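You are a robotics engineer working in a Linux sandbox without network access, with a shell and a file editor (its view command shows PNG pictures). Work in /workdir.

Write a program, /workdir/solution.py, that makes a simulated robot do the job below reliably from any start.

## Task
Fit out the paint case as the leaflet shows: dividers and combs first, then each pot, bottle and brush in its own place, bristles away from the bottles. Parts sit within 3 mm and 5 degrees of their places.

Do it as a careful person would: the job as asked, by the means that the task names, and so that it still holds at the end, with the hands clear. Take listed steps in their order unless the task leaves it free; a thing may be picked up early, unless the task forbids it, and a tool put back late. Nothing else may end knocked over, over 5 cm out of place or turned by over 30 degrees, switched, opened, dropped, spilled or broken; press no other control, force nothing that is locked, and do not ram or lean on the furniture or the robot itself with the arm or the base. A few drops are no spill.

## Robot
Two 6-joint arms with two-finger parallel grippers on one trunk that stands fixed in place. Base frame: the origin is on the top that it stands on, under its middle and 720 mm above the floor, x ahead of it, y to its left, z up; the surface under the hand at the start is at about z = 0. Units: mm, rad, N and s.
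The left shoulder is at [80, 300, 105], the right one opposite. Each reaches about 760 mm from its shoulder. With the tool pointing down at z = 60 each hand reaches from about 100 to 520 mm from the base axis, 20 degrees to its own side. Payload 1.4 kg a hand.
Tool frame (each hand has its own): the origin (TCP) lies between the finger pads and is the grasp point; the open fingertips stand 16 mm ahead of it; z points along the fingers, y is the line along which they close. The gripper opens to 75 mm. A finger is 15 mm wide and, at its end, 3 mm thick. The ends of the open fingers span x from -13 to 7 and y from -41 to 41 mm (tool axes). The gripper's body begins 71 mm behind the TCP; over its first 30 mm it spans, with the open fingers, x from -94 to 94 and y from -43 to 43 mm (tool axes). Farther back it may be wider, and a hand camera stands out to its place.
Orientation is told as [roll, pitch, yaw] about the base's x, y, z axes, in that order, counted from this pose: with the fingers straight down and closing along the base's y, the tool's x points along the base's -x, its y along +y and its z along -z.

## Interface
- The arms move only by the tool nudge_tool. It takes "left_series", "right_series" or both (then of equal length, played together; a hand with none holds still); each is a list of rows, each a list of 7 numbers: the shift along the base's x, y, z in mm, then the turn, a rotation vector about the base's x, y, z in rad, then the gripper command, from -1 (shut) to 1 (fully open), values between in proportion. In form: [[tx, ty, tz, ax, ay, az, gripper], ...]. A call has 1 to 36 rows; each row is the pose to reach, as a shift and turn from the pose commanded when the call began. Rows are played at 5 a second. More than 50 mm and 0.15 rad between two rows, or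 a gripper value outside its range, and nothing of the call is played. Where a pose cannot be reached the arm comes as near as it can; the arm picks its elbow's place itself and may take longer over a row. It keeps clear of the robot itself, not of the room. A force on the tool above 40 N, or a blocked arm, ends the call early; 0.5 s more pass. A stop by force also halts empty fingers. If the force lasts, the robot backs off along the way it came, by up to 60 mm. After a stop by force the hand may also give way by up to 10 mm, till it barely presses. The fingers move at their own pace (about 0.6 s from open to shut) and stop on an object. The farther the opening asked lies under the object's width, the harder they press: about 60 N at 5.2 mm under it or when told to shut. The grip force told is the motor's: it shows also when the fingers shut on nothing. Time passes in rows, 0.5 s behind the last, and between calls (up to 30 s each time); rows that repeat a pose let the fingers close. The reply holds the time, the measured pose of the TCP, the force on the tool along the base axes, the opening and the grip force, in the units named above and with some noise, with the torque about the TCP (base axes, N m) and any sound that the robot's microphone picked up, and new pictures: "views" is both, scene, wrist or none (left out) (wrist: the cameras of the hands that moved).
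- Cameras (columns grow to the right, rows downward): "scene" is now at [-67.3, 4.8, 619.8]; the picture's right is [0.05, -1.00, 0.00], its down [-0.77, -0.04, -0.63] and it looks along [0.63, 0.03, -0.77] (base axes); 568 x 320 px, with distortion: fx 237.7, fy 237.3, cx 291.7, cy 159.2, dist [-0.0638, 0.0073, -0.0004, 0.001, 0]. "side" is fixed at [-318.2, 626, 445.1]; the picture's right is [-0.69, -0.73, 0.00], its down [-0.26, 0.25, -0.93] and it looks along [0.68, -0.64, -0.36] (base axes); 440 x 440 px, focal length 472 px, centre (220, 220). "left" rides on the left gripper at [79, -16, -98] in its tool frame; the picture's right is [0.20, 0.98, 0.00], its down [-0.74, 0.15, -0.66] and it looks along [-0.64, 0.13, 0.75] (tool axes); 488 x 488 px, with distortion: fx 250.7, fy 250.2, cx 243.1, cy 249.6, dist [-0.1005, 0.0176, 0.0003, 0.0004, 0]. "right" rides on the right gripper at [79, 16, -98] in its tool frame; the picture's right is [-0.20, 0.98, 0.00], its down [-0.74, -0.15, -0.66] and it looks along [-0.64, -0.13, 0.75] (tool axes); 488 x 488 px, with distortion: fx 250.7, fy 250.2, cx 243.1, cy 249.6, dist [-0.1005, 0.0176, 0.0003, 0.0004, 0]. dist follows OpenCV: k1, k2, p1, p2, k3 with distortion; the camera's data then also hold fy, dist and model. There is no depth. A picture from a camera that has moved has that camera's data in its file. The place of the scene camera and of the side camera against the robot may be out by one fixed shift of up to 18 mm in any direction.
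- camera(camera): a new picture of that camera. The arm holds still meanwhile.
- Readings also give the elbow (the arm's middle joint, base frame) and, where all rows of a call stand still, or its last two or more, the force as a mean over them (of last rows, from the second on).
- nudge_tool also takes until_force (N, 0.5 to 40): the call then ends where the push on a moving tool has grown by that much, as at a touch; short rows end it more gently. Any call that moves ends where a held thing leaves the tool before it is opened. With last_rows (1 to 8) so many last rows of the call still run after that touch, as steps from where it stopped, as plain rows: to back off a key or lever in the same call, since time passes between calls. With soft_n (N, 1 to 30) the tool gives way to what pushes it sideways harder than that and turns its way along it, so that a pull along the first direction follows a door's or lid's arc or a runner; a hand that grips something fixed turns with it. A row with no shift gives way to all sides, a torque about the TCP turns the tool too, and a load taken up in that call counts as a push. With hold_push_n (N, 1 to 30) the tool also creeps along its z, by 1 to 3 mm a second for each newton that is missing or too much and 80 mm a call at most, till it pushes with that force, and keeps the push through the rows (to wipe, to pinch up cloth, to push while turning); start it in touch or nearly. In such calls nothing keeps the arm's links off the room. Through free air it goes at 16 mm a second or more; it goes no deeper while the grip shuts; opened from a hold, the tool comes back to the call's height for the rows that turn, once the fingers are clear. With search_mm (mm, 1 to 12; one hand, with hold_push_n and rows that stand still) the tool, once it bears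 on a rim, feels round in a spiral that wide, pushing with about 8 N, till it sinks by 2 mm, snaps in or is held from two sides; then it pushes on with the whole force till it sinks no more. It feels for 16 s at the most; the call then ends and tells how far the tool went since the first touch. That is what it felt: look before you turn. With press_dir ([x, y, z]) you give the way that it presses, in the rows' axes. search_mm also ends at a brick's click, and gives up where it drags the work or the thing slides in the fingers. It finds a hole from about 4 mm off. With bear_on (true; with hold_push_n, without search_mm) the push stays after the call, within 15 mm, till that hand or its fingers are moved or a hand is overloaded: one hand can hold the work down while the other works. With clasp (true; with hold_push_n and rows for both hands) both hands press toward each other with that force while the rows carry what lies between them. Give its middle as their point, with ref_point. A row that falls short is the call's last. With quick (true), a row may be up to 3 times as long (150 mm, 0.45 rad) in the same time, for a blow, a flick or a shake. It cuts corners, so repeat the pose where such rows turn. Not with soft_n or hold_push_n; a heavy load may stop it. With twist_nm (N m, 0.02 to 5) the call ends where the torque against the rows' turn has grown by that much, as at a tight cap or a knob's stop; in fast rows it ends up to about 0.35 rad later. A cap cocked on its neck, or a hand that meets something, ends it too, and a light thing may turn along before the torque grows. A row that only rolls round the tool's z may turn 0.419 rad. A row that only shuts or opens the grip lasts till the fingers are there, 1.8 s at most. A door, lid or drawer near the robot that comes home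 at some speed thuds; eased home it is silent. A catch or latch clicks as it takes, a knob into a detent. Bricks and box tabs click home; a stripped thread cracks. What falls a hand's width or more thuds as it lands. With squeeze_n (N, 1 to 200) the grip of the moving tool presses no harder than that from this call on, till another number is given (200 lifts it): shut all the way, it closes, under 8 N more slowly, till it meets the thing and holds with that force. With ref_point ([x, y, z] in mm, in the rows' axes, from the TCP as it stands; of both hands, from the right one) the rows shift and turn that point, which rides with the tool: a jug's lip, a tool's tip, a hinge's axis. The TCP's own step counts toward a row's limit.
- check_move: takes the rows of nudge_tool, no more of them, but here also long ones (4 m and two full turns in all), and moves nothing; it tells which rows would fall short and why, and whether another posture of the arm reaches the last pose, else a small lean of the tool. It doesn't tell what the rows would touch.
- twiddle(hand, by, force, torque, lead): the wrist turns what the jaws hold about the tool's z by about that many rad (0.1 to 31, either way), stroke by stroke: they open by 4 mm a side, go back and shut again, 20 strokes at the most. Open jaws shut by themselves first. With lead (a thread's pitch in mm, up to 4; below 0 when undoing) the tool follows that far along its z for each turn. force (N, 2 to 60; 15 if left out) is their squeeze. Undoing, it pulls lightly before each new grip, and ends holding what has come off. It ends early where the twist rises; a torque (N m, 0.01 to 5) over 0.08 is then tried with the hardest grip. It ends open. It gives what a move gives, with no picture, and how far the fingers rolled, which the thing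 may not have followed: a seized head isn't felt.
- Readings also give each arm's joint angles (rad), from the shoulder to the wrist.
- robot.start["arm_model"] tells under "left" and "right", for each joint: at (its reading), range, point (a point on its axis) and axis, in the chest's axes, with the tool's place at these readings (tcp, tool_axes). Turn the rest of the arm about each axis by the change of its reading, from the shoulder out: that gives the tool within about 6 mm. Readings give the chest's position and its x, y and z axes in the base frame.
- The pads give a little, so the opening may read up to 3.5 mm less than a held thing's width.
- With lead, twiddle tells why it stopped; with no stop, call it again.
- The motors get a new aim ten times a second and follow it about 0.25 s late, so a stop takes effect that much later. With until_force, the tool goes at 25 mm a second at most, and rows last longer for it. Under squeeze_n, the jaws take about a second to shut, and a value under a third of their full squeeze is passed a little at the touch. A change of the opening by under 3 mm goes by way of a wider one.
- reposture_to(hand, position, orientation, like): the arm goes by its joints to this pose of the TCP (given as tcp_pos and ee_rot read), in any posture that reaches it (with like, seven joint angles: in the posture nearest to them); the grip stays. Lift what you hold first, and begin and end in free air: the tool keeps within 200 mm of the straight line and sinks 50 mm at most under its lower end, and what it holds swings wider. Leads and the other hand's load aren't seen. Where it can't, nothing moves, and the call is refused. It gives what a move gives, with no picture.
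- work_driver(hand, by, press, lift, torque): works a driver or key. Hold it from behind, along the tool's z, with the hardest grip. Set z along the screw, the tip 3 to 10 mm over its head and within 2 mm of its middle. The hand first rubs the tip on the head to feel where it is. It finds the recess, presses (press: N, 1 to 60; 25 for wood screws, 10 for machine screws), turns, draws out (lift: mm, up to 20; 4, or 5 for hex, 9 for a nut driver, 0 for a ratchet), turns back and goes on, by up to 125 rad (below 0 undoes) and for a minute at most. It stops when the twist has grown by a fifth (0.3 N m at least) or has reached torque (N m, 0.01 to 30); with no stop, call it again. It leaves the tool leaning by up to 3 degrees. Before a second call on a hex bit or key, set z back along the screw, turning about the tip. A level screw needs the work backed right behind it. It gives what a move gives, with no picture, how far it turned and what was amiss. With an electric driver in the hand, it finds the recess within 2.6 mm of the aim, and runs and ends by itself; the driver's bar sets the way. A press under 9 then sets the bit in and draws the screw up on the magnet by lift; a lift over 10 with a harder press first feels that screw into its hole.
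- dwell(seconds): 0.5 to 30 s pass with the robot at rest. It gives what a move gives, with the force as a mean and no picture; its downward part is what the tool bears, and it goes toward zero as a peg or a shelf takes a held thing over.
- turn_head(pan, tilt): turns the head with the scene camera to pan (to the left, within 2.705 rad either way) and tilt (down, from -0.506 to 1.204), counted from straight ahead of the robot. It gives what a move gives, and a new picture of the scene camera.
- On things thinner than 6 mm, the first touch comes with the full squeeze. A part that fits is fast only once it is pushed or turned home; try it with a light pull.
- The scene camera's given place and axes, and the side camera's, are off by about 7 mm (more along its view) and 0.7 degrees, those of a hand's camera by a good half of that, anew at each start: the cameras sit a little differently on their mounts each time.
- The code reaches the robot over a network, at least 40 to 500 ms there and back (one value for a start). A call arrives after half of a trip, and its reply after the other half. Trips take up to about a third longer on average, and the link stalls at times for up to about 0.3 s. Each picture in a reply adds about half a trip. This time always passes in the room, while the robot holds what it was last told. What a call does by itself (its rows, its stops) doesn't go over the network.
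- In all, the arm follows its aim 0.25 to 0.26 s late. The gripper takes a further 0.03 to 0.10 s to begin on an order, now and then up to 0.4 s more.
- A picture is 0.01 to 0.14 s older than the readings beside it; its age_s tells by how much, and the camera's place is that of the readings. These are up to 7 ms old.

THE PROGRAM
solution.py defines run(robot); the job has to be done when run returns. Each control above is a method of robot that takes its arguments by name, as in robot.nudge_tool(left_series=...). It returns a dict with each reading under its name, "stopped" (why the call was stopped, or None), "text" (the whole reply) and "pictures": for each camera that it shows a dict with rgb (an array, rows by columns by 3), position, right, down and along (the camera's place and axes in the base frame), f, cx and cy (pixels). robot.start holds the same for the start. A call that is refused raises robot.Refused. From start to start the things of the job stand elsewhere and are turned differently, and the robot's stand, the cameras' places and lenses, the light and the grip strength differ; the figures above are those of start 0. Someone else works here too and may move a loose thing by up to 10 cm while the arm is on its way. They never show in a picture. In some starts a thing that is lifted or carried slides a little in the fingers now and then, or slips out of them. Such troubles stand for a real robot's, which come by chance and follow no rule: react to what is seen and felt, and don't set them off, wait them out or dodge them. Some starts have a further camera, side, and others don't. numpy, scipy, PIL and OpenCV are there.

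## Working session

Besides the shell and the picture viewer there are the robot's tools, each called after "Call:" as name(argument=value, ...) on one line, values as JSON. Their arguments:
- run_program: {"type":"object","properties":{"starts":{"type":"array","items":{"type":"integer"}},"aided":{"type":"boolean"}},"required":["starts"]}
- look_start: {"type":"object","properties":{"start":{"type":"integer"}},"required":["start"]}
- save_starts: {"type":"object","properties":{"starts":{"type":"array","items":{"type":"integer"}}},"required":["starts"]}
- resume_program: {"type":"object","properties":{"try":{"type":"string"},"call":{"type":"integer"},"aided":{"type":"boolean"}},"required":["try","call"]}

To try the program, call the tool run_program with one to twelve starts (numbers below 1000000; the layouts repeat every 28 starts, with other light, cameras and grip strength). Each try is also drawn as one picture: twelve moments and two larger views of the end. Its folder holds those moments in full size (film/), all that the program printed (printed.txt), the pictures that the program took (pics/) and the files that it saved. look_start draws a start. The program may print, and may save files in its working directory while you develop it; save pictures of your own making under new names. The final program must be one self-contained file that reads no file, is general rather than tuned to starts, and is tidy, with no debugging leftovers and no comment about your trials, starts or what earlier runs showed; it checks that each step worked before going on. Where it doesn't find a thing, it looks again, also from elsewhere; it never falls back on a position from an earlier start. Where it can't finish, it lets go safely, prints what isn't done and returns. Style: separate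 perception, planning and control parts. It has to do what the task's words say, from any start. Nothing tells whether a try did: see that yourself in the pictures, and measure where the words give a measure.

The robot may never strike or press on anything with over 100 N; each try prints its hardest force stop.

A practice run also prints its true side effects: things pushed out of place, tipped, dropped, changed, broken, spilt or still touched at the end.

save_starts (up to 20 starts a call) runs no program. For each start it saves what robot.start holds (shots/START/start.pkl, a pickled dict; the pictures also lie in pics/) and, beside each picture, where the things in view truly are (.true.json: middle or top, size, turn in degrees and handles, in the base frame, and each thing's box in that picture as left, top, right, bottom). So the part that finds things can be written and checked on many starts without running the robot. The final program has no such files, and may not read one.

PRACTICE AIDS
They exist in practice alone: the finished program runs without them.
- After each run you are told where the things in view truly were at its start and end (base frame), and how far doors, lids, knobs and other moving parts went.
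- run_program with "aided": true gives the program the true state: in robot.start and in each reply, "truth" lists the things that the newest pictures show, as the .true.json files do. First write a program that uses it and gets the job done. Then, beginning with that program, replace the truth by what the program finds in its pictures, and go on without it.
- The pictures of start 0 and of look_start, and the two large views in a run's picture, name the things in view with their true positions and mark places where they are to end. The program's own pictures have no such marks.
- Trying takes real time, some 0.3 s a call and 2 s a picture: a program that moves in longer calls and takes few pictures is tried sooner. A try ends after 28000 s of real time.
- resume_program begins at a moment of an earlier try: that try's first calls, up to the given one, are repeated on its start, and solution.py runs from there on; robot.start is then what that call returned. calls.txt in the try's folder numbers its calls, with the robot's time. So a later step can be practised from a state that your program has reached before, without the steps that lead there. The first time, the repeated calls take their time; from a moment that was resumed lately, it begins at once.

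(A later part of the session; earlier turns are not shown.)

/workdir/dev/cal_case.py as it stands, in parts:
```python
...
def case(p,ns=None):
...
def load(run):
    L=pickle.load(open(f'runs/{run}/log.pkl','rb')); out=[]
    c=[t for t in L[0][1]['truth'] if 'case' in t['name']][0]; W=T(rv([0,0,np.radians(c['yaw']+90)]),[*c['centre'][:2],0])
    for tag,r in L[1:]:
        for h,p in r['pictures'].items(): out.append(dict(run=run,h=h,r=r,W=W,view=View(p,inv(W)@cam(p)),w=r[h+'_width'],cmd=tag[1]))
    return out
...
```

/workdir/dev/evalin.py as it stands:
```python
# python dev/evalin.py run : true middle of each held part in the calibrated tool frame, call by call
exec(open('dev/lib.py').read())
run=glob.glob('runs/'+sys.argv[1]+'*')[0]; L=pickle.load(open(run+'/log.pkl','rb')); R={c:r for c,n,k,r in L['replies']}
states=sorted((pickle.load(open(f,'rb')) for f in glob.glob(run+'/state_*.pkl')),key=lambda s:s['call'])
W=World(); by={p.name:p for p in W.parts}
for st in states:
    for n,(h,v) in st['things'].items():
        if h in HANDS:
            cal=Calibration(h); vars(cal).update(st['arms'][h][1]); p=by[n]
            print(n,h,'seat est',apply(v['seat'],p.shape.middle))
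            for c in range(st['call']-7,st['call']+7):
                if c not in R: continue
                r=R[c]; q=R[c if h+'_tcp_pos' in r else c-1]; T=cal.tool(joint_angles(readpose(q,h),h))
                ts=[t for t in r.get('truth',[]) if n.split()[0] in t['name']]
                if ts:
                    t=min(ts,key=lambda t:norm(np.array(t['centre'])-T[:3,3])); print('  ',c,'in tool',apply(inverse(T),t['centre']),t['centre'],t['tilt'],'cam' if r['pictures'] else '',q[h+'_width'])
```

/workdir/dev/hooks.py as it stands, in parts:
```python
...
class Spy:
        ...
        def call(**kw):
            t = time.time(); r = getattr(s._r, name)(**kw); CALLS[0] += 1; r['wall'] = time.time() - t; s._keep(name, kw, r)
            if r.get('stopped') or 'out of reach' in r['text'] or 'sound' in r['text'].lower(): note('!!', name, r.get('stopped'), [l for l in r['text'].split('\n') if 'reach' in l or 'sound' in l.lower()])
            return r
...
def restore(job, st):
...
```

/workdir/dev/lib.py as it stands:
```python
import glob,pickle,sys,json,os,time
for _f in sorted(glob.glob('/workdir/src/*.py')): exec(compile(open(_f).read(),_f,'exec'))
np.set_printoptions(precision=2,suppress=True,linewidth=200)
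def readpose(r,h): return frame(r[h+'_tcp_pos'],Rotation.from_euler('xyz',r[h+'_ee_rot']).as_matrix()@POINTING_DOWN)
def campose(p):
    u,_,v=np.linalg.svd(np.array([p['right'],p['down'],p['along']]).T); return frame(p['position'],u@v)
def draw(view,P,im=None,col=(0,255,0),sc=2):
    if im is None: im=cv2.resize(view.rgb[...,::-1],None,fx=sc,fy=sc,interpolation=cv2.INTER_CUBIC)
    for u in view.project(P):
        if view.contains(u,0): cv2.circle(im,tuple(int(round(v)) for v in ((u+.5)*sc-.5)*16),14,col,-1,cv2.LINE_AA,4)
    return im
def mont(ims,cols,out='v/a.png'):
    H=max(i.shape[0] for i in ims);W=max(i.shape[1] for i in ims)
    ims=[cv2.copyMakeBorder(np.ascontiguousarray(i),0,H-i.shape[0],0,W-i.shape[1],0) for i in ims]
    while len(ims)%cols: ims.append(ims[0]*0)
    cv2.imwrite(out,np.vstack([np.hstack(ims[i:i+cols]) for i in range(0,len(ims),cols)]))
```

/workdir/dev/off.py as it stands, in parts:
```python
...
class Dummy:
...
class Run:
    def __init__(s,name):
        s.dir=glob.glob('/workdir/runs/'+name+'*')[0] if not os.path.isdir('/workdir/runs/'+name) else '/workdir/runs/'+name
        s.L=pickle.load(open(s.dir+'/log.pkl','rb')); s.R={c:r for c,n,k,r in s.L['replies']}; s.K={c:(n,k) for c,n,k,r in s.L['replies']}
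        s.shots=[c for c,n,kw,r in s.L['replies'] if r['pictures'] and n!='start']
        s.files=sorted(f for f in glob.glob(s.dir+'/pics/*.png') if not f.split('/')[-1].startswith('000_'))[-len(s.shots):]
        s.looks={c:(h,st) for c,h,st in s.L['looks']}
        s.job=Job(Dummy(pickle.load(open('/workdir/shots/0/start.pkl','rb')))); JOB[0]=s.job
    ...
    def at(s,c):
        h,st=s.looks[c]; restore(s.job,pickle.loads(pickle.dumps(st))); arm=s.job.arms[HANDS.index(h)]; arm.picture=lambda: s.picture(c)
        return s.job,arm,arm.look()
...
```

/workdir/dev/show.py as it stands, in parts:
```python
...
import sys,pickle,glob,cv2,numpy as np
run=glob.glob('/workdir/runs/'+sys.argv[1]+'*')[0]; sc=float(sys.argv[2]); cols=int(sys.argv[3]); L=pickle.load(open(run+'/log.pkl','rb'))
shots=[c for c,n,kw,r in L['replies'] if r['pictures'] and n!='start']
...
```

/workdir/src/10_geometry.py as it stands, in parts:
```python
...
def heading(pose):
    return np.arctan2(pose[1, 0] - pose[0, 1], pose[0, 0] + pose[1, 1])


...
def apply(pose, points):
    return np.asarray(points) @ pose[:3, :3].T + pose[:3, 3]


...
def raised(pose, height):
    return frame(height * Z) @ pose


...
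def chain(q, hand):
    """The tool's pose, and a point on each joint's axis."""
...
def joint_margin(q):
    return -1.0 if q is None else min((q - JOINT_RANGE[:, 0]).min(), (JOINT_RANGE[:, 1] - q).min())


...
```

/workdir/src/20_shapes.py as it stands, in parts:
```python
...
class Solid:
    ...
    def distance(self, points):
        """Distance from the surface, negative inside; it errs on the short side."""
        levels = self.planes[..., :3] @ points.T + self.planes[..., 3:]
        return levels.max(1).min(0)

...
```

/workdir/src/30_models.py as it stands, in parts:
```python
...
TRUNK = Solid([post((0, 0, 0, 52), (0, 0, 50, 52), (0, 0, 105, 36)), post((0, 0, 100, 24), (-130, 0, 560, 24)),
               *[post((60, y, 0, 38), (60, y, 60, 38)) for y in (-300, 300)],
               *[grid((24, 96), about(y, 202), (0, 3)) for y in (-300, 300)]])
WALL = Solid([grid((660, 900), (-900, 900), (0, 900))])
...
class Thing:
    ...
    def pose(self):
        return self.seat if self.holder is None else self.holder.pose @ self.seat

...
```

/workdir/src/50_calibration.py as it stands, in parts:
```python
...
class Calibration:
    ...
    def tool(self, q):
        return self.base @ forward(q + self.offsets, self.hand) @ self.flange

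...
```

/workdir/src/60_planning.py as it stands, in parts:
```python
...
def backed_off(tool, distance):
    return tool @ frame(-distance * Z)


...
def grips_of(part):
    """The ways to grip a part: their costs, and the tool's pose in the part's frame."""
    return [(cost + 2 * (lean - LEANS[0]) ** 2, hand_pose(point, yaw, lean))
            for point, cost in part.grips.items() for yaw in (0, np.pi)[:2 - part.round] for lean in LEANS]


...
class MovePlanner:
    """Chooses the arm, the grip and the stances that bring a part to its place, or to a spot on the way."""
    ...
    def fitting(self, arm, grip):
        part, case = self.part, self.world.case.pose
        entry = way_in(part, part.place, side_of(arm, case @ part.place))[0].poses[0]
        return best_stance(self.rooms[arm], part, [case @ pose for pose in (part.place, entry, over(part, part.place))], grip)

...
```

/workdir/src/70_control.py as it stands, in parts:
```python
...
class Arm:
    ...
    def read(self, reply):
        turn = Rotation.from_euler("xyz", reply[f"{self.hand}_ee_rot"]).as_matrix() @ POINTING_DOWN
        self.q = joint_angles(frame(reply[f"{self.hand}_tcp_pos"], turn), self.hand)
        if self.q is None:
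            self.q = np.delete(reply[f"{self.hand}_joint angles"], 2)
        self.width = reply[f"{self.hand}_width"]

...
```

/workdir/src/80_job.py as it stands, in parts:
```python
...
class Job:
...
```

View /workdir/v/a.png

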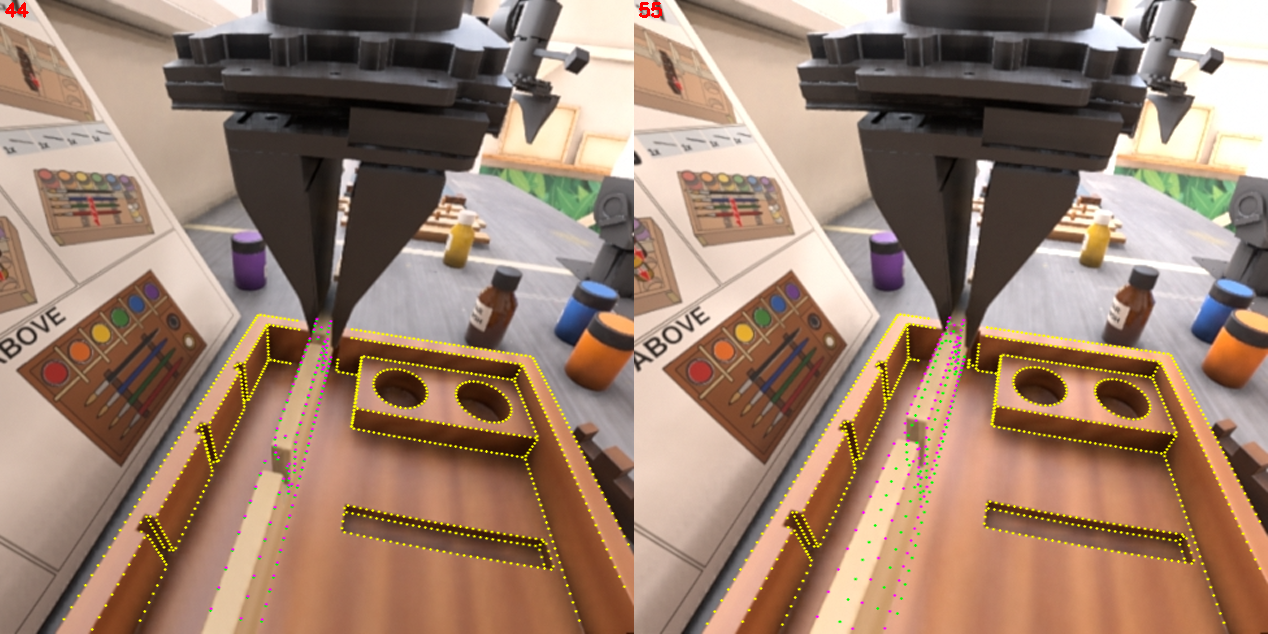

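```bash
cd /workdir && export OMP_NUM_THREADS=1 OPENBLAS_NUM_THREADS=1 && python dev/show.py 024_start6 3 2 44:110:230:240 39:110:230:240; for s in 1 2 3 4 5 7 8 9 10 11 12; do echo "== $s"; grep -A60 "plan long" runs/024_start$s/log.txt | sed '/done long/q' | grep "long divider'\|step\|home\|plan\|inspected" | cut -c1-110 | head -10; done
```

```text
== 1
37 plan long divider left 0.58 False [67.5   0.   28.    0.   -0.15  0.  ]
39   locate ['long divider'] e0.95 c0.81 s1.73 sh0.55 [0.06 0.29 0.04 0.53 0.18 0.07] 0.2s
39 plan long divider left 0.73 False [-67.5   0.   28.    0.    0.    0. ]
41   locate ['long divider'] e0.86 c0.73 s1.53 sh0.46 [ 0.06 -0.13 -0.1  -0.09  0.02  0.05] 0.2s
48   locate ['long divider'] e0.97 c0.78 s1.36 sh0.25 [ 0.8   0.01 -0.    0.05 -0.    0.09] 0.2s
48   locate ['long divider'] e0.98 c0.78 s1.36 sh0.24 [ 0.96  0.05 -0.72  0.05 -0.14  0.03] 0.2s
51   step 0 [1.1  0.13 4.11] slack 3.50 [ 0.1  -0.53 -0.07]
52   step 0 [3.43 1.36 0.66] slack 3.50 [ 0.15 -0.53  0.27]
53   step 1 [0.8  3.65 7.19] slack 6 [ 1.04 -0.54  0.25]
54   step 1 [-1.11  4.38  5.96] slack 6 [ 1.15 -0.48  0.77]
== 2
34 plan long divider right 2.21 False [-67.5   0.   28.    0.   -0.6   0. ]
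52 plan long divider left 0.48 False [-67.5    0.    28.     0.24  -0.     3.13]
55   locate ['long divider'] e0.88 c0.66 s1.47 sh0.47 [-0.01 -0.05 -0.1  -0.01  0.09 -0.03] 0.2s
60   locate ['long divider'] e0.88 c0.85 s1.30 sh0.29 [ 0.66 -0.26  0.   -0.01  0.    0.03] 0.3s
60   locate ['long divider'] e0.90 c0.88 s1.34 sh0.29 [-0.34 -0.33 -0.91 -0.04  0.48  0.05] 0.3s
62   step 0 [-0.06  1.    1.85] slack 3.50 [ 0.19 -0.22  0.17]
63   step 1 [ 0.87 -0.39  1.03] slack 6 [-0.3  -0.51  0.03]
64   step 2 [ 0.11 -0.28  0.43] slack 6 [-0.11 -0.07  0.02]
65   home -0.42 [ 0.61  0.24 -0.32  0.06 -0.25  0.04]
69   locate ['long divider'] e0.94 c0.90 s1.66 sh0.57 [ 0.75 -0.01  0.45 -0.1  -0.11  0.16] 0.3s
== 3
38 plan long divider right 0.54 False [67.5   0.   28.    0.    0.    3.14]
41   locate ['long divider'] e0.89 c0.67 s1.44 sh0.40 [-0.06  0.05 -0.19 -0.04 -0.09  0.06] 0.2s
46   locate ['long divider'] e0.90 c0.93 s1.36 sh0.26 [ 0.31  0.13 -0.    0.    0.    0.06] 0.3s
46   locate ['long divider'] e0.91 c0.93 s1.37 sh0.26 [-0.3   0.13  1.57 -0.01  1.4   0.14] 0.3s
50   step 0 [1.48 0.17 5.46] slack 3.50 [ 0.12 -0.73  0.23]
51   step 0 [ 2.61 -0.1   5.63] slack 3.50 [-0.05 -0.38  0.02]
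52   step 0 [-0.92  0.41  2.01] slack 3.50 [ 0.17 -0.22  0.01]
53   step 1 [-1.88  1.57  3.41] slack 6 [ 0.48 -0.28  0.37]
54   step 2 [-2.42  0.8   1.92] slack 6 [ 0.27 -0.15  0.32]
55   home 0.31 [-1.59  0.57  0.49  0.15 -0.04  0.21]
== 4
35 plan long divider left 0.47 False [-67.5    0.    28.     0.24  -0.     3.13]
37   locate ['long divider'] e0.87 c0.69 s1.49 sh0.51 [-0.31 -0.09 -0.41 -0.02 -0.06 -0.02] 0.2s
42   locate ['long divider'] e0.86 c0.91 s1.25 sh0.29 [ 0.71 -0.49  0.   -0.01 -0.    0.02] 0.3s
42   locate ['long divider'] e0.86 c0.90 s1.26 sh0.28 [ 0.73 -0.39 -0.02 -0.05  0.43  0.08] 0.3s
45   step 0 [-0.58  1.55  1.36] slack 3.50 [0.14 0.01 0.06]
46   step 1 [ 0.52 -1.15  0.37] slack 6 [-0.22 -0.08  0.11]
47   step 2 [ 0.36 -0.46 -0.26] slack 6 [ 0.13 -0.05  0.15]
48   home 0.90 [-0.19  0.18  0.84 -0.04 -0.08  0.03]
52   locate ['long divider'] e0.97 c0.92 s1.66 sh0.54 [-0.26 -0.36 -1.04  0.18  0.42 -0.24] 0.1s
52 inspected long divider [ 0.36 -0.26 -1.04 -0.42  0.18 -0.24]
== 5
37 plan long divider left 0.52 False [-67.5    0.    28.     0.24  -0.     3.13]
40   locate ['long divider'] e0.86 c0.71 s1.44 sh0.39 [-0.1  -0.11 -0.2  -0.08 -0.03 -0.05] 0.1s
45   locate ['long divider'] e0.85 c0.84 s1.27 sh0.29 [ 0.5   0.01 -0.   -0.02  0.    0.14] 0.3s
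45   locate ['long divider'] e0.87 c0.90 s1.34 sh0.29 [-1.14 -0.18 -1.61  0.01  1.77  0.01] 0.2s
48   step 0 [1.77 0.18 2.93] slack 3.50 [-0.27 -0.58  0.05]
49   step 1 [1.27 0.54 2.07] slack 6 [ 0.1  -0.31 -0.2 ]
50   step 2 [ 1.13 -0.35  0.89] slack 6 [-0.04 -0.17 -0.21]
51   home 1.34 [ 0.81 -0.26  1.37  0.02 -0.17 -0.05]
55   locate ['long divider'] e0.93 c0.91 s1.64 sh0.56 [-0.34 -0.13 -0.32 -0.03  0.36  0.01] 0.2s
55 inspected long divider [ 0.13 -0.34 -0.32 -0.36 -0.03  0.01]
== 7
36 plan long divider left 0.53 False [-67.5    0.    28.     0.24  -0.     3.13]
38   locate ['long divider'] e0.86 c0.67 s1.35 sh0.40 [ 0.29 -0.    0.03  0.01  0.04 -0.01] 0.2s
44   locate ['long divider'] e0.87 c0.64 s1.05 sh0.29 [-0.21  0.27 -0.   -0.07  0.    0.43] 0.3s
44   locate ['long divider'] e0.90 c0.67 s1.13 sh0.29 [-2.33 -0.09 -2.27 -0.04  2.15  0.19] 0.2s
47   step 0 [ 0.04 -0.48  2.96] slack 3.50 [-0.08 -0.15  0.12]
48   step 1 [ 0.73 -0.93  1.76] slack 6 [-0.07 -0.27 -0.02]
49   step 2 [-0.55  0.06  1.02] slack 6 [-0.16 -0.03 -0.12]
50   home 1.02 [ 0.45  0.57  1.09  0.06 -0.31 -0.07]
54   locate ['long divider'] e0.97 c0.77 s1.50 sh0.54 [-0.07 -0.63 -0.65 -0.56  0.17 -0.  ] 0.2s
54 inspected long divider [ 0.63 -0.07 -0.65 -0.17 -0.56 -0.  ]
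== 8
36 plan long divider left 0.55 False [67.5   0.   28.    0.    0.    3.14]
39   locate ['long divider'] e0.91 c0.68 s1.43 sh0.41 [-0.    0.01 -0.26  0.11  0.08 -0.  ] 0.1s
44   locate ['long divider'] e0.86 c0.86 s1.16 sh0.24 [-0.42 -0.11 -0.    0.01  0.   -0.15] 0.3s
44   locate ['long divider'] e0.86 c0.99 s1.31 sh0.25 [-2.53 -0.18  0.13  0.03  1.85 -0.37] 0.3s
47   step 0 [-0.41  0.7   1.22] slack 3.50 [ 0.04 -0.26  0.06]
48   step 1 [ 0.05 -1.11  1.75] slack 6 [-0.2  -0.36 -0.04]
49   step 2 [-0.09 -0.35  0.99] slack 6 [ 0.11 -0.14 -0.01]
50   home 0.79 [ 0.18 -0.32  0.72  0.04 -0.31 -0.01]
54   locate ['long divider'] e0.93 c0.92 s1.52 sh0.36 [-0.13 -0.1  -0.16  0.17  0.5  -0.16] 0.2s
54 inspected long divider [ 0.1  -0.13 -0.16 -0.5   0.17 -0.16]
== 9
75 plan long divider left 0.54 False [-67.5    0.    28.     0.24  -0.     3.13]
77   locate ['long divider'] e0.96 c0.81 s1.67 sh0.46 [ 0.19  0.14 -0.2   0.17 -0.06 -0.03] 0.2s
77 plan long divider left 0.53 False [-67.5    0.    28.     0.24  -0.     3.13]
79   locate ['long divider'] e0.89 c0.81 s1.75 sh0.51 [ 0.41  0.17 -0.21  0.25  0.04 -0.01] 0.2s
84   locate ['long divider'] e0.88 c0.82 s1.27 sh0.29 [ 0.26 -0.4   0.   -0.04 -0.   -0.07] 0.3s
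84   locate ['long divider'] e0.88 c0.85 s1.30 sh0.29 [ 0.38 -0.38  0.2  -0.1  -0.02 -0.06] 0.2s
87   step 0 [-0.05  1.13  0.76] slack 3.50 [ 0.23 -0.14  0.01]
88   step 1 [0.28 1.43 1.04] slack 6 [ 0.4  -0.33 -0.05]
89   step 2 [-0.19  0.12  1.57] slack 6 [ 0.05 -0.35  0.12]
90   home 0.82 [ 0.11  1.27  0.61  0.17 -0.2   0.09]
== 10
41 plan long divider right 0.56 False [-67.5    0.    28.     0.47  -0.     3.11]
44   locate ['long divider'] e0.87 c0.70 s1.55 sh0.48 [-0.03  0.01 -0.17  0.09 -0.15  0.01] 0.1s
49   locate ['long divider'] e0.95 c0.90 s1.45 sh0.34 [-0.34 -0.35 -0.    0.02  0.   -0.26] 0.4s
49   locate ['long divider'] e0.97 c0.92 s1.50 sh0.33 [-2.29 -0.02 -1.96 -0.12  1.9   0.02] 0.3s
52   step 0 [-0.94  0.53 -0.01] slack 3.50 [ 0.24 -0.05  0.07]
53   step 1 [0.11 1.79 2.26] slack 6 [ 0.56 -0.05 -0.06]
54   step 2 [-0.06  0.67  2.57] slack 6 [ 0.45 -0.09  0.02]
55   home 0.18 [ 0.2   0.91 -0.14  0.28 -0.2   0.05]
59   locate ['long divider'] e0.91 c0.90 s1.68 sh0.62 [-0.19  0.38 -1.13 -0.36  0.29  0.1 ] 0.2s
59 inspected long divider [ 0.38  0.19 -1.13  0.29  0.36  0.1 ]
== 11
39 plan long divider right 0.63 False [-67.5    0.    28.     0.47  -0.     3.11]
41   locate ['long divider'] e0.85 c0.68 s1.58 sh0.48 [-0.14  0.03 -0.12  0.11 -0.17  0.02] 0.1s
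47   locate ['long divider'] e0.87 c0.85 s1.33 sh0.32 [ 0.32 -0.2  -0.    0.02  0.   -0.08] 0.2s
47   locate ['long divider'] e0.94 c0.86 s1.40 sh0.33 [-1.52  0.08 -2.17 -0.05  1.77  0.11] 0.2s
50   step 0 [2.31 0.36 3.64] slack 3.50 [ 0.16 -0.63  0.06]
51   step 0 [1.51 1.7  2.17] slack 3.50 [ 0.26 -0.2  -0.17]
52   step 1 [ 1.18 -0.56  2.44] slack 6 [-0.37 -0.59  0.22]
53   step 2 [ 0.87 -1.    3.91] slack 6 [-0.67 -0.53  0.3 ]
54   home 6.89 [ 1.53 -1.59  7.5  -0.51 -0.71  0.25]
57   locate ['long divider'] e0.30 c0.93 s0.77 sh0.33 [-0.66  0.14  0.   -0.    0.   -0.05] 0.4s
== 12
35 plan long divider right 0.53 False [-67.5    0.    28.     0.    -0.15   0.  ]
37   locate ['long divider'] e0.69 c0.73 s1.33 sh0.38 [ 0.07 -0.58 -0.1  -2.1  -0.09 -0.33] 0.2s
42   locate ['long divider'] e0.61 c0.61 s0.79 sh0.26 [ 0.53  0.03 -0.   -0.   -0.   -0.31] 0.2s
42   locate ['long divider'] e0.74 c0.68 s0.98 sh0.26 [ 1.35 -0.07  0.41 -0.06 -1.52 -0.13] 0.2s
44   step 0 [0.11 2.43 0.32] slack 3.50 [ 0.58 -0.03  0.04]
45   step 1 [-0.81  1.35  2.09] slack 6 [ 0.26 -0.13  0.06]
46   step 2 [0.   0.15 1.81] slack 6 [ 0.1  -0.2  -0.13]
47   home 1.74 [-0.57  0.46  1.59 -0.12 -0.21 -0.01]
51   locate ['long divider'] e0.90 c0.52 s1.11 sh0.38 [-0.77 -0.21  1.   -0.47 -0.   -0.08] 0.2s
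51 inspected long divider [ 0.21 -0.77  1.    0.   -0.47 -0.08]
```

View /workdir/v/a.png

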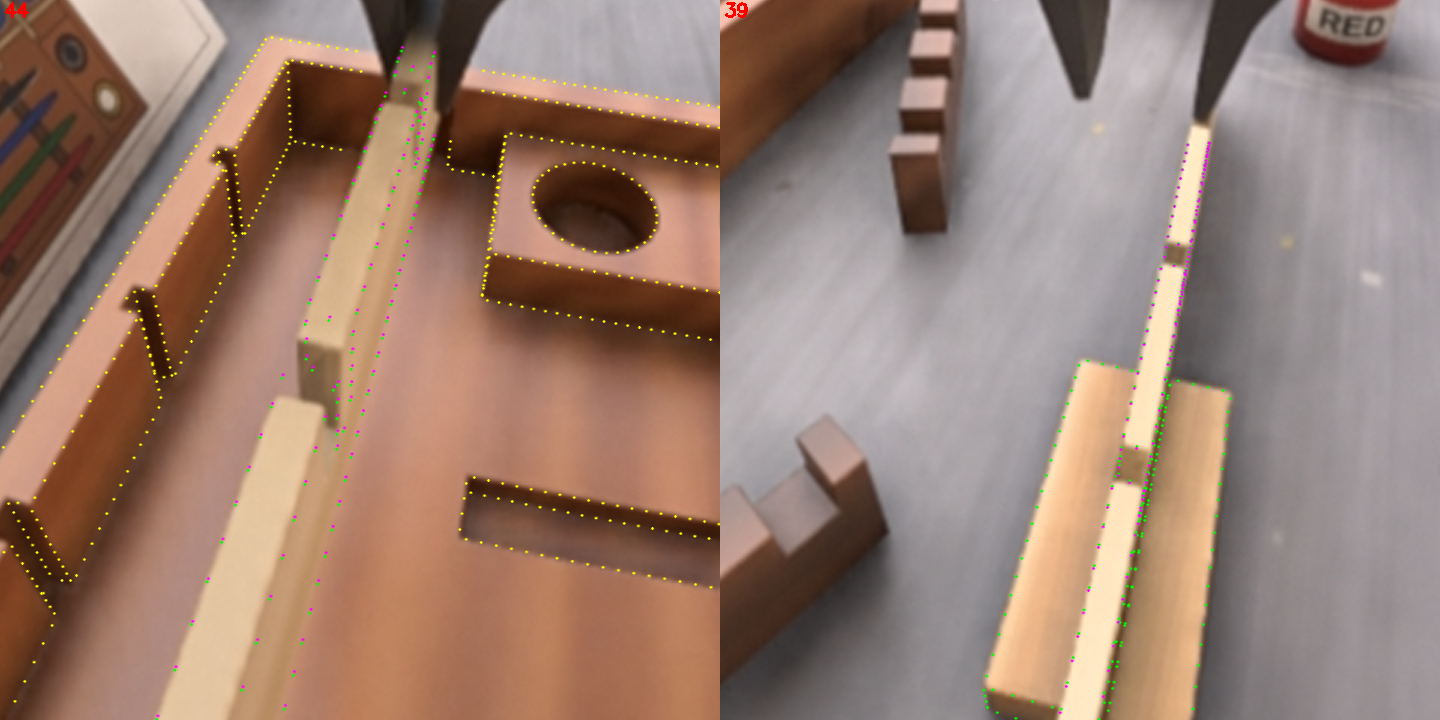

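```bash
cd /workdir && export OMP_NUM_THREADS=1 OPENBLAS_NUM_THREADS=1 && for s in 1 3 5 7 10 12; do echo "== $s"; grep -B6 "case isn't there" runs/024_start$s/log.txt | grep "'case'" | cut -c1-110 | head -3; done; cat > dev/multi.py <<'EOF'
# python dev/multi.py scale cols run:call[:x:y:w][p] ...
import sys,subprocess,cv2,numpy as np
ims=[]
for a in sys.argv[3:]:
    run,c=a.split(':',1); subprocess.run(['python','dev/show.py',run,sys.argv[1],'1',c]); im=cv2.imread('v/a.png'); cv2.putText(im,run,(60,16),0,.5,(0,0,255),1); ims.append(im)
cols=int(sys.argv[2]); H=max(i.shape[0] for i in ims);W=max(i.shape[1] for i in ims)
ims=[cv2.copyMakeBorder(i,0,H-i.shape[0],0,W-i.shape[1],0) for i in ims]
while len(ims)%cols: ims.append(ims[0]*0)
cv2.imwrite('/workdir/v/a.png',np.vstack([np.hstack(ims[i:i+cols]) for i in range(0,len(ims),cols)]))
EOF
sed -i "s#run=glob.glob('/workdir/runs/'+sys.argv\[1\]+'\*')\[0\]#run=sorted(glob.glob('/workdir/runs/'+sys.argv[1]+'*'),key=len)[0]#" dev/show.py dev/evalin.py
```

```text
== 1
276   locate ['case'] e0.79 c0.39 s0.98 sh0.32 [ 0.21  0.54 -0.88 -0.69 -0.02  0.08] 1.2s
276   locate ['case'] e0.27 c0.23 s0.41 sh0.79 [ 8.23 -7.04 -2.38  0.39  0.64  1.57] 1.3s
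276   locate ['case'] e0.24 c0.16 s0.43 sh0.96 [ 3.12 -7.78 -0.57  0.11  0.08 -5.41] 1.1s
== 3
366   locate ['case'] e0.70 c0.45 s1.09 sh0.56 [-1.51 -1.27  2.41  0.08 -0.15 -0.34] 2.3s
366   locate ['case'] e0.70 c0.46 s1.08 sh0.56 [ 5.57 -7.04  2.21  0.01 -0.01  4.69] 2.2s
366   locate ['case'] e0.27 c0.63 s0.32 sh0.19 [-3.94 -0.14 -0.87 -0.11 -0.01  5.46] 1.5s
== 5
248   locate ['case'] e0.77 c0.42 s0.99 sh0.38 [-1.37  0.68 -1.1  -0.42  0.01  0.27] 1.3s
248   locate ['case'] e0.76 c0.41 s0.98 sh0.38 [-0.08  2.72 -1.05 -0.39  0.03 -0.63] 1.3s
248   locate ['case'] e0.40 c0.25 s0.51 sh0.74 [ 0.87 -1.68  0.   -0.18 -0.2  -0.59] 1.5s
== 7
246   locate ['case'] e0.82 c0.34 s0.98 sh0.30 [ 0.5   0.59 -0.14 -0.53 -0.22  0.19] 1.2s
246   locate ['case'] e0.33 c0.32 s0.38 sh0.67 [-1.46  6.38 -0.13  0.52  0.4   7.35] 1.4s
246   locate ['case'] e0.31 c0.27 s0.47 sh0.88 [-4.45  8.98  0.47 -0.5  -0.01  3.57] 1.5s
== 10
332   locate ['case'] e0.73 c0.49 s1.10 sh0.56 [-0.42 -0.41 -0.01  0.18 -0.5  -0.23] 2.5s
332   locate ['case'] e0.28 c0.20 s0.31 sh0.87 [ 1.7   5.02 -2.7   0.43  0.1  -3.1 ] 2.3s
332   locate ['case'] e0.24 c0.09 s0.23 sh0.84 [10.86  0.49 -2.61 -0.22  0.26  2.47] 2.5s
== 12
164   locate ['case'] e0.88 c0.36 s1.08 sh0.60 [-0.27 -1.15  2.35 -0.1  -0.05  0.08] 0.9s
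164   locate ['case'] e0.43 c0.29 s0.41 sh0.67 [ 11.72   1.29  -0.22  -0.03  -0.63 -10.62] 0.6s
164   locate ['case'] e0.30 c0.23 s0.36 sh0.75 [11.55 -2.    0.68  0.24  0.08  0.14] 0.7s
```

```bash
cd /workdir && export OMP_NUM_THREADS=1 OPENBLAS_NUM_THREADS=1 && python dev/multi.py 1 3 024_start1:276p 024_start3:366p 024_start5:248p 024_start7:246p 024_start10:332p 024_start12:164p
```

```text
(no output)
```

View /workdir/v/a.png

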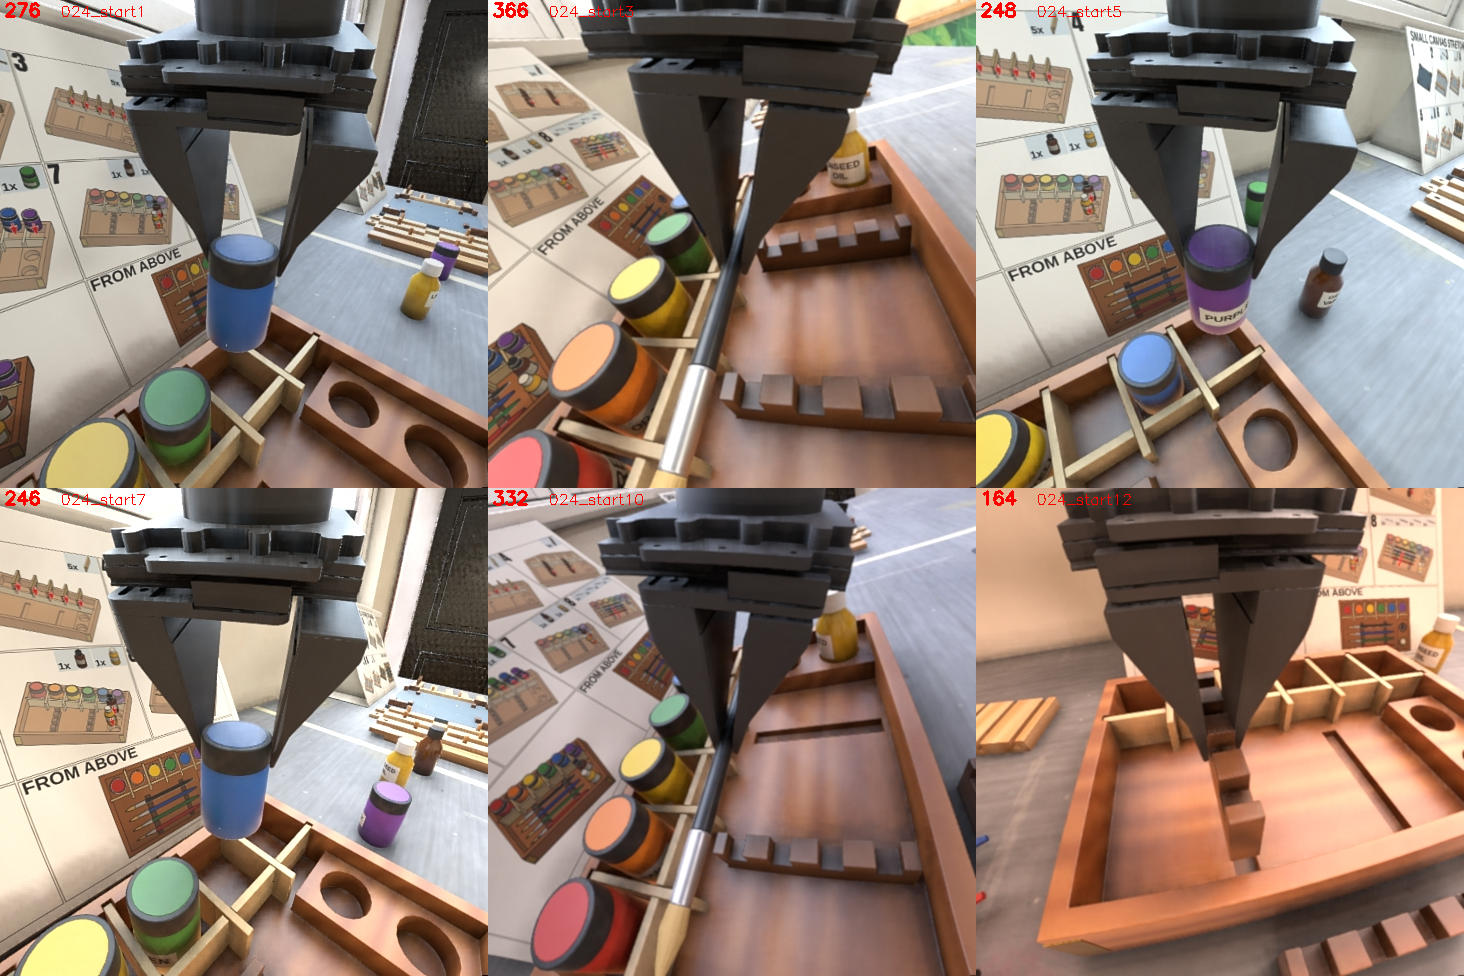

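```bash
cd /workdir && export OMP_NUM_THREADS=1 OPENBLAS_NUM_THREADS=1 && sed -i "s#s.dir=glob.glob('/workdir/runs/'+name+'\*')\[0\] if#s.dir=sorted(glob.glob('/workdir/runs/'+name+'*'),key=len)[0] if#" dev/off.py && cat >> dev/off.py <<'EOF'
def state(run,tag):
    "the job at the checkpoint with that tag"
    d='/workdir/runs/'+run
    c=[l.split()[0] for l in open(d+'/log.txt') if 'checkpoint '+tag in l][-1]
    job=Job(Dummy(pickle.load(open('/workdir/shots/0/start.pkl','rb')))); JOB[0]=job; restore(job,d+'/state_%s.pkl'%c); return job
def named(job,n): return next(t for t in job.world.things if t.name==n)
def culprit(room,q):
    joints = chain(q, room.arm.hand)[1]
    links = np.vstack([np.linspace(joints[2], joints[3], 5), joints[4]])
    points = np.vstack([apply(room.arm.calibration.tool(q), room.points), links]); radii = np.r_[room.radii, [42.0] * len(links)]
    out=[((points[:,2]-radii).min(),'table',int((points[:,2]-radii).argmin()))]
    names={id(t.shape):t.name for t in JOB[0].world.things}|{id(TRUNK):'trunk',id(WALL):'wall'}
    for shape,back,middle,own in room.solids:
        d=shape.distance(apply(back,points))-radii
        if own: d=d[:-len(links)]
        out.append((d.min(),names.get(id(shape),'own shoulder' if own else 'other arm'),int(d.argmin())))
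    d,n,i=min(out); return '%.1f %s %s'%(d,n,'cam' if i<4 else 'link' if i>=len(room.points) else room.points[i].round())
EOF
cat > /tmp/t.py <<'EOF'
exec(open('dev/off.py').read())
def diag(run,n):
    job=state(run,'done '+n); part=named(job,n); P=MovePlanner(job.world,job.arms,part)
    print('==',run,n,part.pose[:3,3],np.degrees(heading(part.pose)).round(), 'place',(job.world.case.pose@part.place)[:3,3])
    for arm in job.arms:
        best=[]
        for cost,grip in grips_of(part):
            for sym in part.symmetries:
                tools=[backed_off(part.pose@sym@grip,60),part.pose@sym@grip,raised(part.pose@sym@grip,25)]
                qs=[arm.calibration.joints(t) for t in tools]; m=min(joint_margin(q) for q in qs)
                cl=[P.rooms[arm].at(q) for q in qs] if m>0 else [-99]
                best.append((min(m*100-6,min(cl)),round(m,2),np.round(np.arcsin(np.hypot(*grip[:2,2])),2),culprit(P.rooms[arm],qs[int(np.argmin(cl))]) if m>0 else '',int(np.argmin(cl))))
        best.sort(key=lambda b:-b[0]); print('  ',arm.hand,[b[1:] for b in best[:3]], 'fit',min(P.fitting(arm,g)[0]+c for c,g in grips_of(part)))
for run,n in [(1,'comb 2'),(2,'comb 2'),(9,'comb 1'),(10,'comb 1'),(12,'comb 1'),(2,'orange pot'),(4,'blue pot'),(5,'green pot'),(8,'yellow pot'),(3,'short divider 4'),(3,'short divider 5'),(9,'short divider 1'),(9,'short divider 2'),(10,'short divider 5'),(11,'short divider 2'),(11,'short divider 3')]:
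    diag('024_start%d'%run,n)
EOF
python /tmp/t.py 2>&1 | sed 's/np.float64//g'
```

```text
== 024_start1 comb 2 [250.13 874.6    0.  ] 2.0 place [342.85 293.42   5.24]
   left [(-1.0, (0.15), '', 0), (-1.0, (0.15), '', 0), (-1.0, (0.0), '', 0)] fit 0.8829829531256008
   right [(-1.0, (0.15), '', 0), (-1.0, (0.15), '', 0), (-1.0, (0.0), '', 0)] fit inf
== 024_start2 comb 2 [247.61 131.82   0.  ] 90.0 place [333.93 164.34   4.68]
   left [((0.57), (0.3), '-0.1 case [ -7.  22. -15.]', 1), ((0.57), (0.3), '-0.1 case [ -7.  22. -15.]', 1), ((0.5), (0.15), '-0.5 case [-26.  20. -12.]', 1)] fit 0.9088048055458456
   right [((0.34), (0.3), '0.1 case [  7. -21. -18.]', 1), ((0.34), (0.3), '0.1 case [  7. -21. -18.]', 1), ((0.61), (0.45), '-0.1 case [  7. -21. -18.]', 1)] fit inf
== 024_start9 comb 1 [274.98 488.06   0.  ] 93.0 place [351.4  432.9    4.76]
   left [((0.24), (0.2), '-4.6 case [-14. -22. -15.]', 1), ((0.24), (0.2), '-4.6 case [-14. -22. -15.]', 1), ((0.48), (0.15), '-4.8 case [  1. -20. -12.]', 1)] fit 0.9203726557054651
   right [(-1.0, (0.15), '', 0), (-1.0, (0.15), '', 0), (-1.0, (0.0), '', 0)] fit inf
== 024_start10 comb 1 [247.32  19.45   0.  ] 90.0 place [328.8   18.91   6.59]
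   left [((0.61), (0.3), '-2.0 case [ -7.  22. -15.]', 1), ((0.61), (0.3), '-2.0 case [ -7.  22. -15.]', 1), ((0.45), (0.15), '-2.0 case [ -7.  22. -15.]', 1)] fit 1.136187629970762
   right [((0.95), (0.6), '-30.0 other arm link', 2), ((0.95), (0.6), '-30.0 other arm link', 2), ((0.77), (0.45), '-52.1 other arm link', 2)] fit inf
== 024_start12 comb 1 [262.04   8.18   0.  ] 89.0 place [341.93  59.98   6.82]
   left [((0.19), (0.0), '-3.5 case [ -7.  22. -15.]', 1), ((0.19), (0.0), '-3.5 case [ -7.  22. -15.]', 1), ((0.36), (0.15), '-3.5 case [ -7.  22. -15.]', 1)] fit 1.2349831128626911
   right [((0.94), (0.6), '-3.5 case [ -7. -22. -15.]', 1), ((0.94), (0.6), '-3.5 case [ -7. -22. -15.]', 1), ((0.79), (0.45), '-7.1 other arm link', 0)] fit inf
== 024_start2 orange pot [203.49  21.49  -0.  ] 64.0 place [438.3  259.33  12.19]
   left [((0.73), (0.6), '-32.3 other arm [-78.   0. -85.]', 2), ((0.23), (0.2), '-33.2 other arm cam', 2), ((0.73), (0.6), '-33.9 other arm [-65.  16. -60.]', 2)] fit 0.11442423668471977
   right [((0.41), (0.3), '29.0 yellow pot [-31.  35. -21.]', 1), ((0.58), (0.45), '29.2 brown bottle [  7. -36. -53.]', 1), ((0.35), (0.3), '29.6 case [ -7. -34. -15.]', 1)] fit inf
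== 024_start4 blue pot [  41.84 -175.37    5.23] -0.0 place [394.05 165.57  12.54]
   left [((0.88), (0.6), '-1.9 other arm [-90.  48. -60.]', 1), ((0.91), (0.6), '-2.1 trunk cam', 1), ((0.03), (0.2), '1.5 other arm cam', 2)] fit 0.10844127594898327
   right [((0.07), (0.2), '-15.0 other arm cam', 1), ((0.05), (0.2), '-16.8 other arm cam', 1), ((0.03), (0.2), '-21.0 other arm cam', 1)] fit inf
== 024_start5 green pot [593.12  38.86   0.  ] 0.0 place [429.82 294.55  12.53]
   left [((0.02), (0.6), '7.1 leaflet [  7.  51. -62.]', 1), (-1.0, (0.15), '', 0), (-1.0, (0.15), '', 0)] fit 0.17912972137292674
   right [(-1.0, (0.15), '', 0), (-1.0, (0.15), '', 0), (-1.0, (0.15), '', 0)] fit inf
== 024_start8 yellow pot [201.55 -11.56  -0.  ] 66.0 place [442.17 141.15  12.13]
   left [((0.82), (0.6), '-33.8 other arm [-73.  17. -85.]', 2), ((0.2), (0.45), '-33.9 other arm [ -76.   -7. -129.]', 2), ((0.34), (0.6), '-34.7 other arm [-73. -17. -85.]', 1)] fit 0.18802565676969626
   right [((0.46), (0.45), '31.7 oil bottle [  7. -29. -56.]', 1), ((0.37), (0.3), '34.0 oil bottle cam', 1), ((0.43), (0.3), '30.2 oil bottle [  7. -49. -50.]', 1)] fit inf
== 024_start3 short divider 4 [156.46  17.27  -0.  ] -16.0 place [ 424.4  -156.24   11.84]
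   left [((0.41), (0.0), '13.5 table [ -4. -12.  16.]', 1), ((0.28), (0.2), '13.0 table [-4. 10. 16.]', 1), ((0.49), (0.15), '12.6 table [  7. -12.  16.]', 1)] fit inf
   right [((0.14), (0.6), '-23.6 other arm [-90. -16. -71.]', 0), ((0.26), (0.45), '-34.1 other arm [ -72.  -18. -118.]', 2), ((0.38), (0.15), '-39.1 other arm cam', 0)] fit 0.11331754425399172
== 024_start3 short divider 5 [ 179.66 -233.2    -0.  ] -76.0 place [ 424.4  -156.24   11.84]
   left [((0.83), (0.6), '5.7 other arm [-90. -48. -85.]', 2), ((0.41), (0.45), '4.6 other arm link', 2), (-1.0, (0.15), '', 0)] fit inf
   right [((0.0), (0.6), '-15.8 other arm [-90.  32. -85.]', 2), ((0.17), (0.45), '-20.3 other arm [-90.  27. -68.]', 0), ((0.24), (0.2), '-29.6 other arm cam', 0)] fit 0.11331754425399172
== 024_start9 short divider 1 [441.08 791.22   8.93] 11.0 place [437.84 461.26  11.12]
   left [(-1.0, (0.15), '', 0), (-1.0, (0.0), '', 0), (-1.0, (0.3), '', 0)] fit 0.11371077525001579
   right [(-1.0, (0.15), '', 0), (-1.0, (0.0), '', 0), (-1.0, (0.3), '', 0)] fit inf
== 024_start9 short divider 2 [448.12 755.92   8.27] 11.0 place [437.84 461.26  11.12]
   left [(-1.0, (0.15), '', 0), (-1.0, (0.0), '', 0), (-1.0, (0.3), '', 0)] fit 0.11371077525001579
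   right [(-1.0, (0.15), '', 0), (-1.0, (0.0), '', 0), (-1.0, (0.3), '', 0)] fit inf
== 024_start10 short divider 5 [437.35 205.21   4.69] -30.0 place [ 415.93 -131.8    13.1 ]
   left [((0.12), (0.0), '5.0 divider rack [-4. 10. 16.]', 1), ((0.37), (0.15), '4.1 divider rack [ 7. 10. 16.]', 1), ((0.99), (0.6), '3.8 divider rack [  7. -12.  16.]', 1)] fit inf
   right [(-1.0, (0.15), '', 0), (-1.0, (0.0), '', 0), (-1.0, (0.3), '', 0)] fit inf
== 024_start11 short divider 2 [186.73 -88.78  -0.  ] 115.0 place [ 444.62 -109.09   10.74]
   left [((0.45), (0.15), '12.6 table [  7. -12.  16.]', 1), ((0.18), (0.0), '13.5 table [ -4. -12.  16.]', 1), ((1.01), (0.6), '12.3 table [  7. -12.  16.]', 1)] fit inf
   right [((0.53), (0.6), '-14.2 other arm [ -73.   17. -107.]', 2), ((0.52), (0.45), '-25.9 other arm [-90.  32. -85.]', 0), ((0.13), (0.2), '-29.3 other arm cam', 0)] fit 0.11839221175343799
== 024_start11 short divider 3 [402.84 156.17   3.47] -3.0 place [ 444.62 -109.09   10.74]
   left [((0.29), (0.0), '5.0 divider rack [ -4. -12.  16.]', 1), ((0.49), (0.15), '4.1 divider rack [ 7. 10. 16.]', 1), ((0.86), (0.6), '3.8 divider rack [  7. -12.  16.]', 1)] fit inf
   right [(-1.0, (0.15), '', 0), (-1.0, (0.0), '', 0), (-1.0, (0.3), '', 0)] fit 0.11839221175343799
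```

```bash
cd /workdir && export OMP_NUM_THREADS=1 OPENBLAS_NUM_THREADS=1 && grep -v "locate\|at grip\|width\|step\|over\|home\|checkpoint\|inspected" runs/024_start4/log.txt | cut -c1-190 | tail -42; ls runs/024_start4/film runs/024_start4/pics | grep -i "scene\|film\|jpg\|^[0-9]*_t" | head -40
```

```text
55 plan short divider 1 left 0.84 False [ 3.    0.   29.    0.   -0.15  0.  ]
70 plan short divider 2 left 0.77 False [ 3.    0.   29.    0.   -0.15  0.  ]
85 plan short divider 3 left 0.76 False [ 3.    0.   29.    0.   -0.15  0.  ]
100 plan short divider 4 left 0.76 False [ 3.    0.   29.    0.   -0.15  0.  ]
116 plan short divider 5 left 0.76 False [ 3.    0.   29.    0.   -0.15  0.  ]
131 plan comb 1 left 1.07 False [ 0.  0. 26.  0.  0.  0.]
148 plan comb 2 left 1.24 False [ 0.  0. 26.  0.  0.  0.]
165 plan red pot left 0.07 False [ 0.    0.   56.    0.   -0.15  0.  ]
179 plan orange pot left 0.24 False [ 0.   0.  56.   0.  -0.3  0. ]
194 plan yellow pot left 0.15 False [ 0.    0.   56.    0.   -0.15  0.  ]
208 plan green pot right 0.13 True [ 0.    0.   56.    0.   -0.15  0.  ]
223 plan green pot right 1.13 True [ 0.    0.   56.    0.   -0.15  0.  ]
235 plan green pot right 1.00 True [ 0.    0.   56.    0.   -0.15  0.  ]
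246 plan green pot None inf False None
246 TROUBLE green pot the green pot is out of reach
246 plan green pot right 0.65 True [ 0.    0.   56.    0.   -0.15  0.  ]
252 !! nudge_tool stopped in row 2 (right hand): the held thing left the tool; the commanded pose is now the measured one []
252 TROUBLE green pot the right arm was stopped: stopped in row 2 (right hand): the held thing left the tool; the commanded pose is now the measured one
259 found green pot [276.74   3.25  -0.61] 0.93 1.57
264 plan green pot left 0.11 False [ 0.    0.   56.    0.   -0.15  0.  ]
278 plan blue pot left 1.35 False [ 0.   0.  56.   0.  -0.6  0. ]
281 !! nudge_tool None ["left hand out of reach, approached as far as the arm can: row 7 (row 7: the arm would meet the robot's body; short by 3.0 mm and 0.0 rad)"]
281 TROUBLE blue pot the left arm was stopped: out of reach
283 plan blue pot None inf False None
283 TROUBLE blue pot the blue pot is out of reach
283 plan blue pot None inf False None
283 TROUBLE blue pot the blue pot is out of reach
283 plan blue pot None inf False None
283 TROUBLE blue pot the blue pot is out of reach
283 plan purple pot left 0.60 False [ 0.   0.  56.   0.  -0.3  0. ]
299 plan brown bottle left 0.23 False [ 0.   0.  50.   0.  -0.3  0. ]
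315 plan oil bottle left 1.53 False [ 0.   0.  50.   0.   0.2  0. ]
352 found brush rack [ 329.28 -291.23   -0.42] 0.50 1.21
358 TROUBLE black brush the brush rack is nowhere to be seen
364 brushes (0, 1, 3, 2) [0.65 0.47 0.52 0.46 0.42 0.49 0.48 0.46 0.42 0.48 0.44 0.52 0.37 0.45 0.45 0.5 ] [np.float64(1.0), np.float64(1.0), np.float64(1.0), np.float64(1.0)]
364 plan black brush right 7.92 True [-10.     0.    13.     0.     0.     3.14]
395 found brush rack [122.11 514.11   1.89] 0.76 1.80
399 brushes (2, 0, 3, 1) [0.63 0.5  1.04 0.77 1.45 0.56 0.73 0.74 0.69 0.66 0.72 1.44 0.71 1.39 0.7  0.76] [np.float64(1.0), np.float64(1.0), np.float64(1.0), np.float64(1.0)]
399 plan black brush left 0.88 False [-10.   0.   8.   0.   0.   0.]
417 plan blue brush left 0.72 False [-10.   0.   8.   0.   0.   0.]
433 plan green brush left 0.73 False [-10.   0.   8.   0.   0.   0.]
450 plan red brush left 2.56 False [-10.   0.   8.   0.   0.   0.]
runs/024_start4/film:
000_scene.json
000_scene.png
007_scene.json
007_scene.png
008_scene.json
008_scene.png
298_scene.json
298_scene.png
396_scene.json
396_scene.png
397_scene.json
397_scene.png
424_scene.json
424_scene.png
425_scene.json
425_scene.png
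426_scene.json
426_scene.png
```

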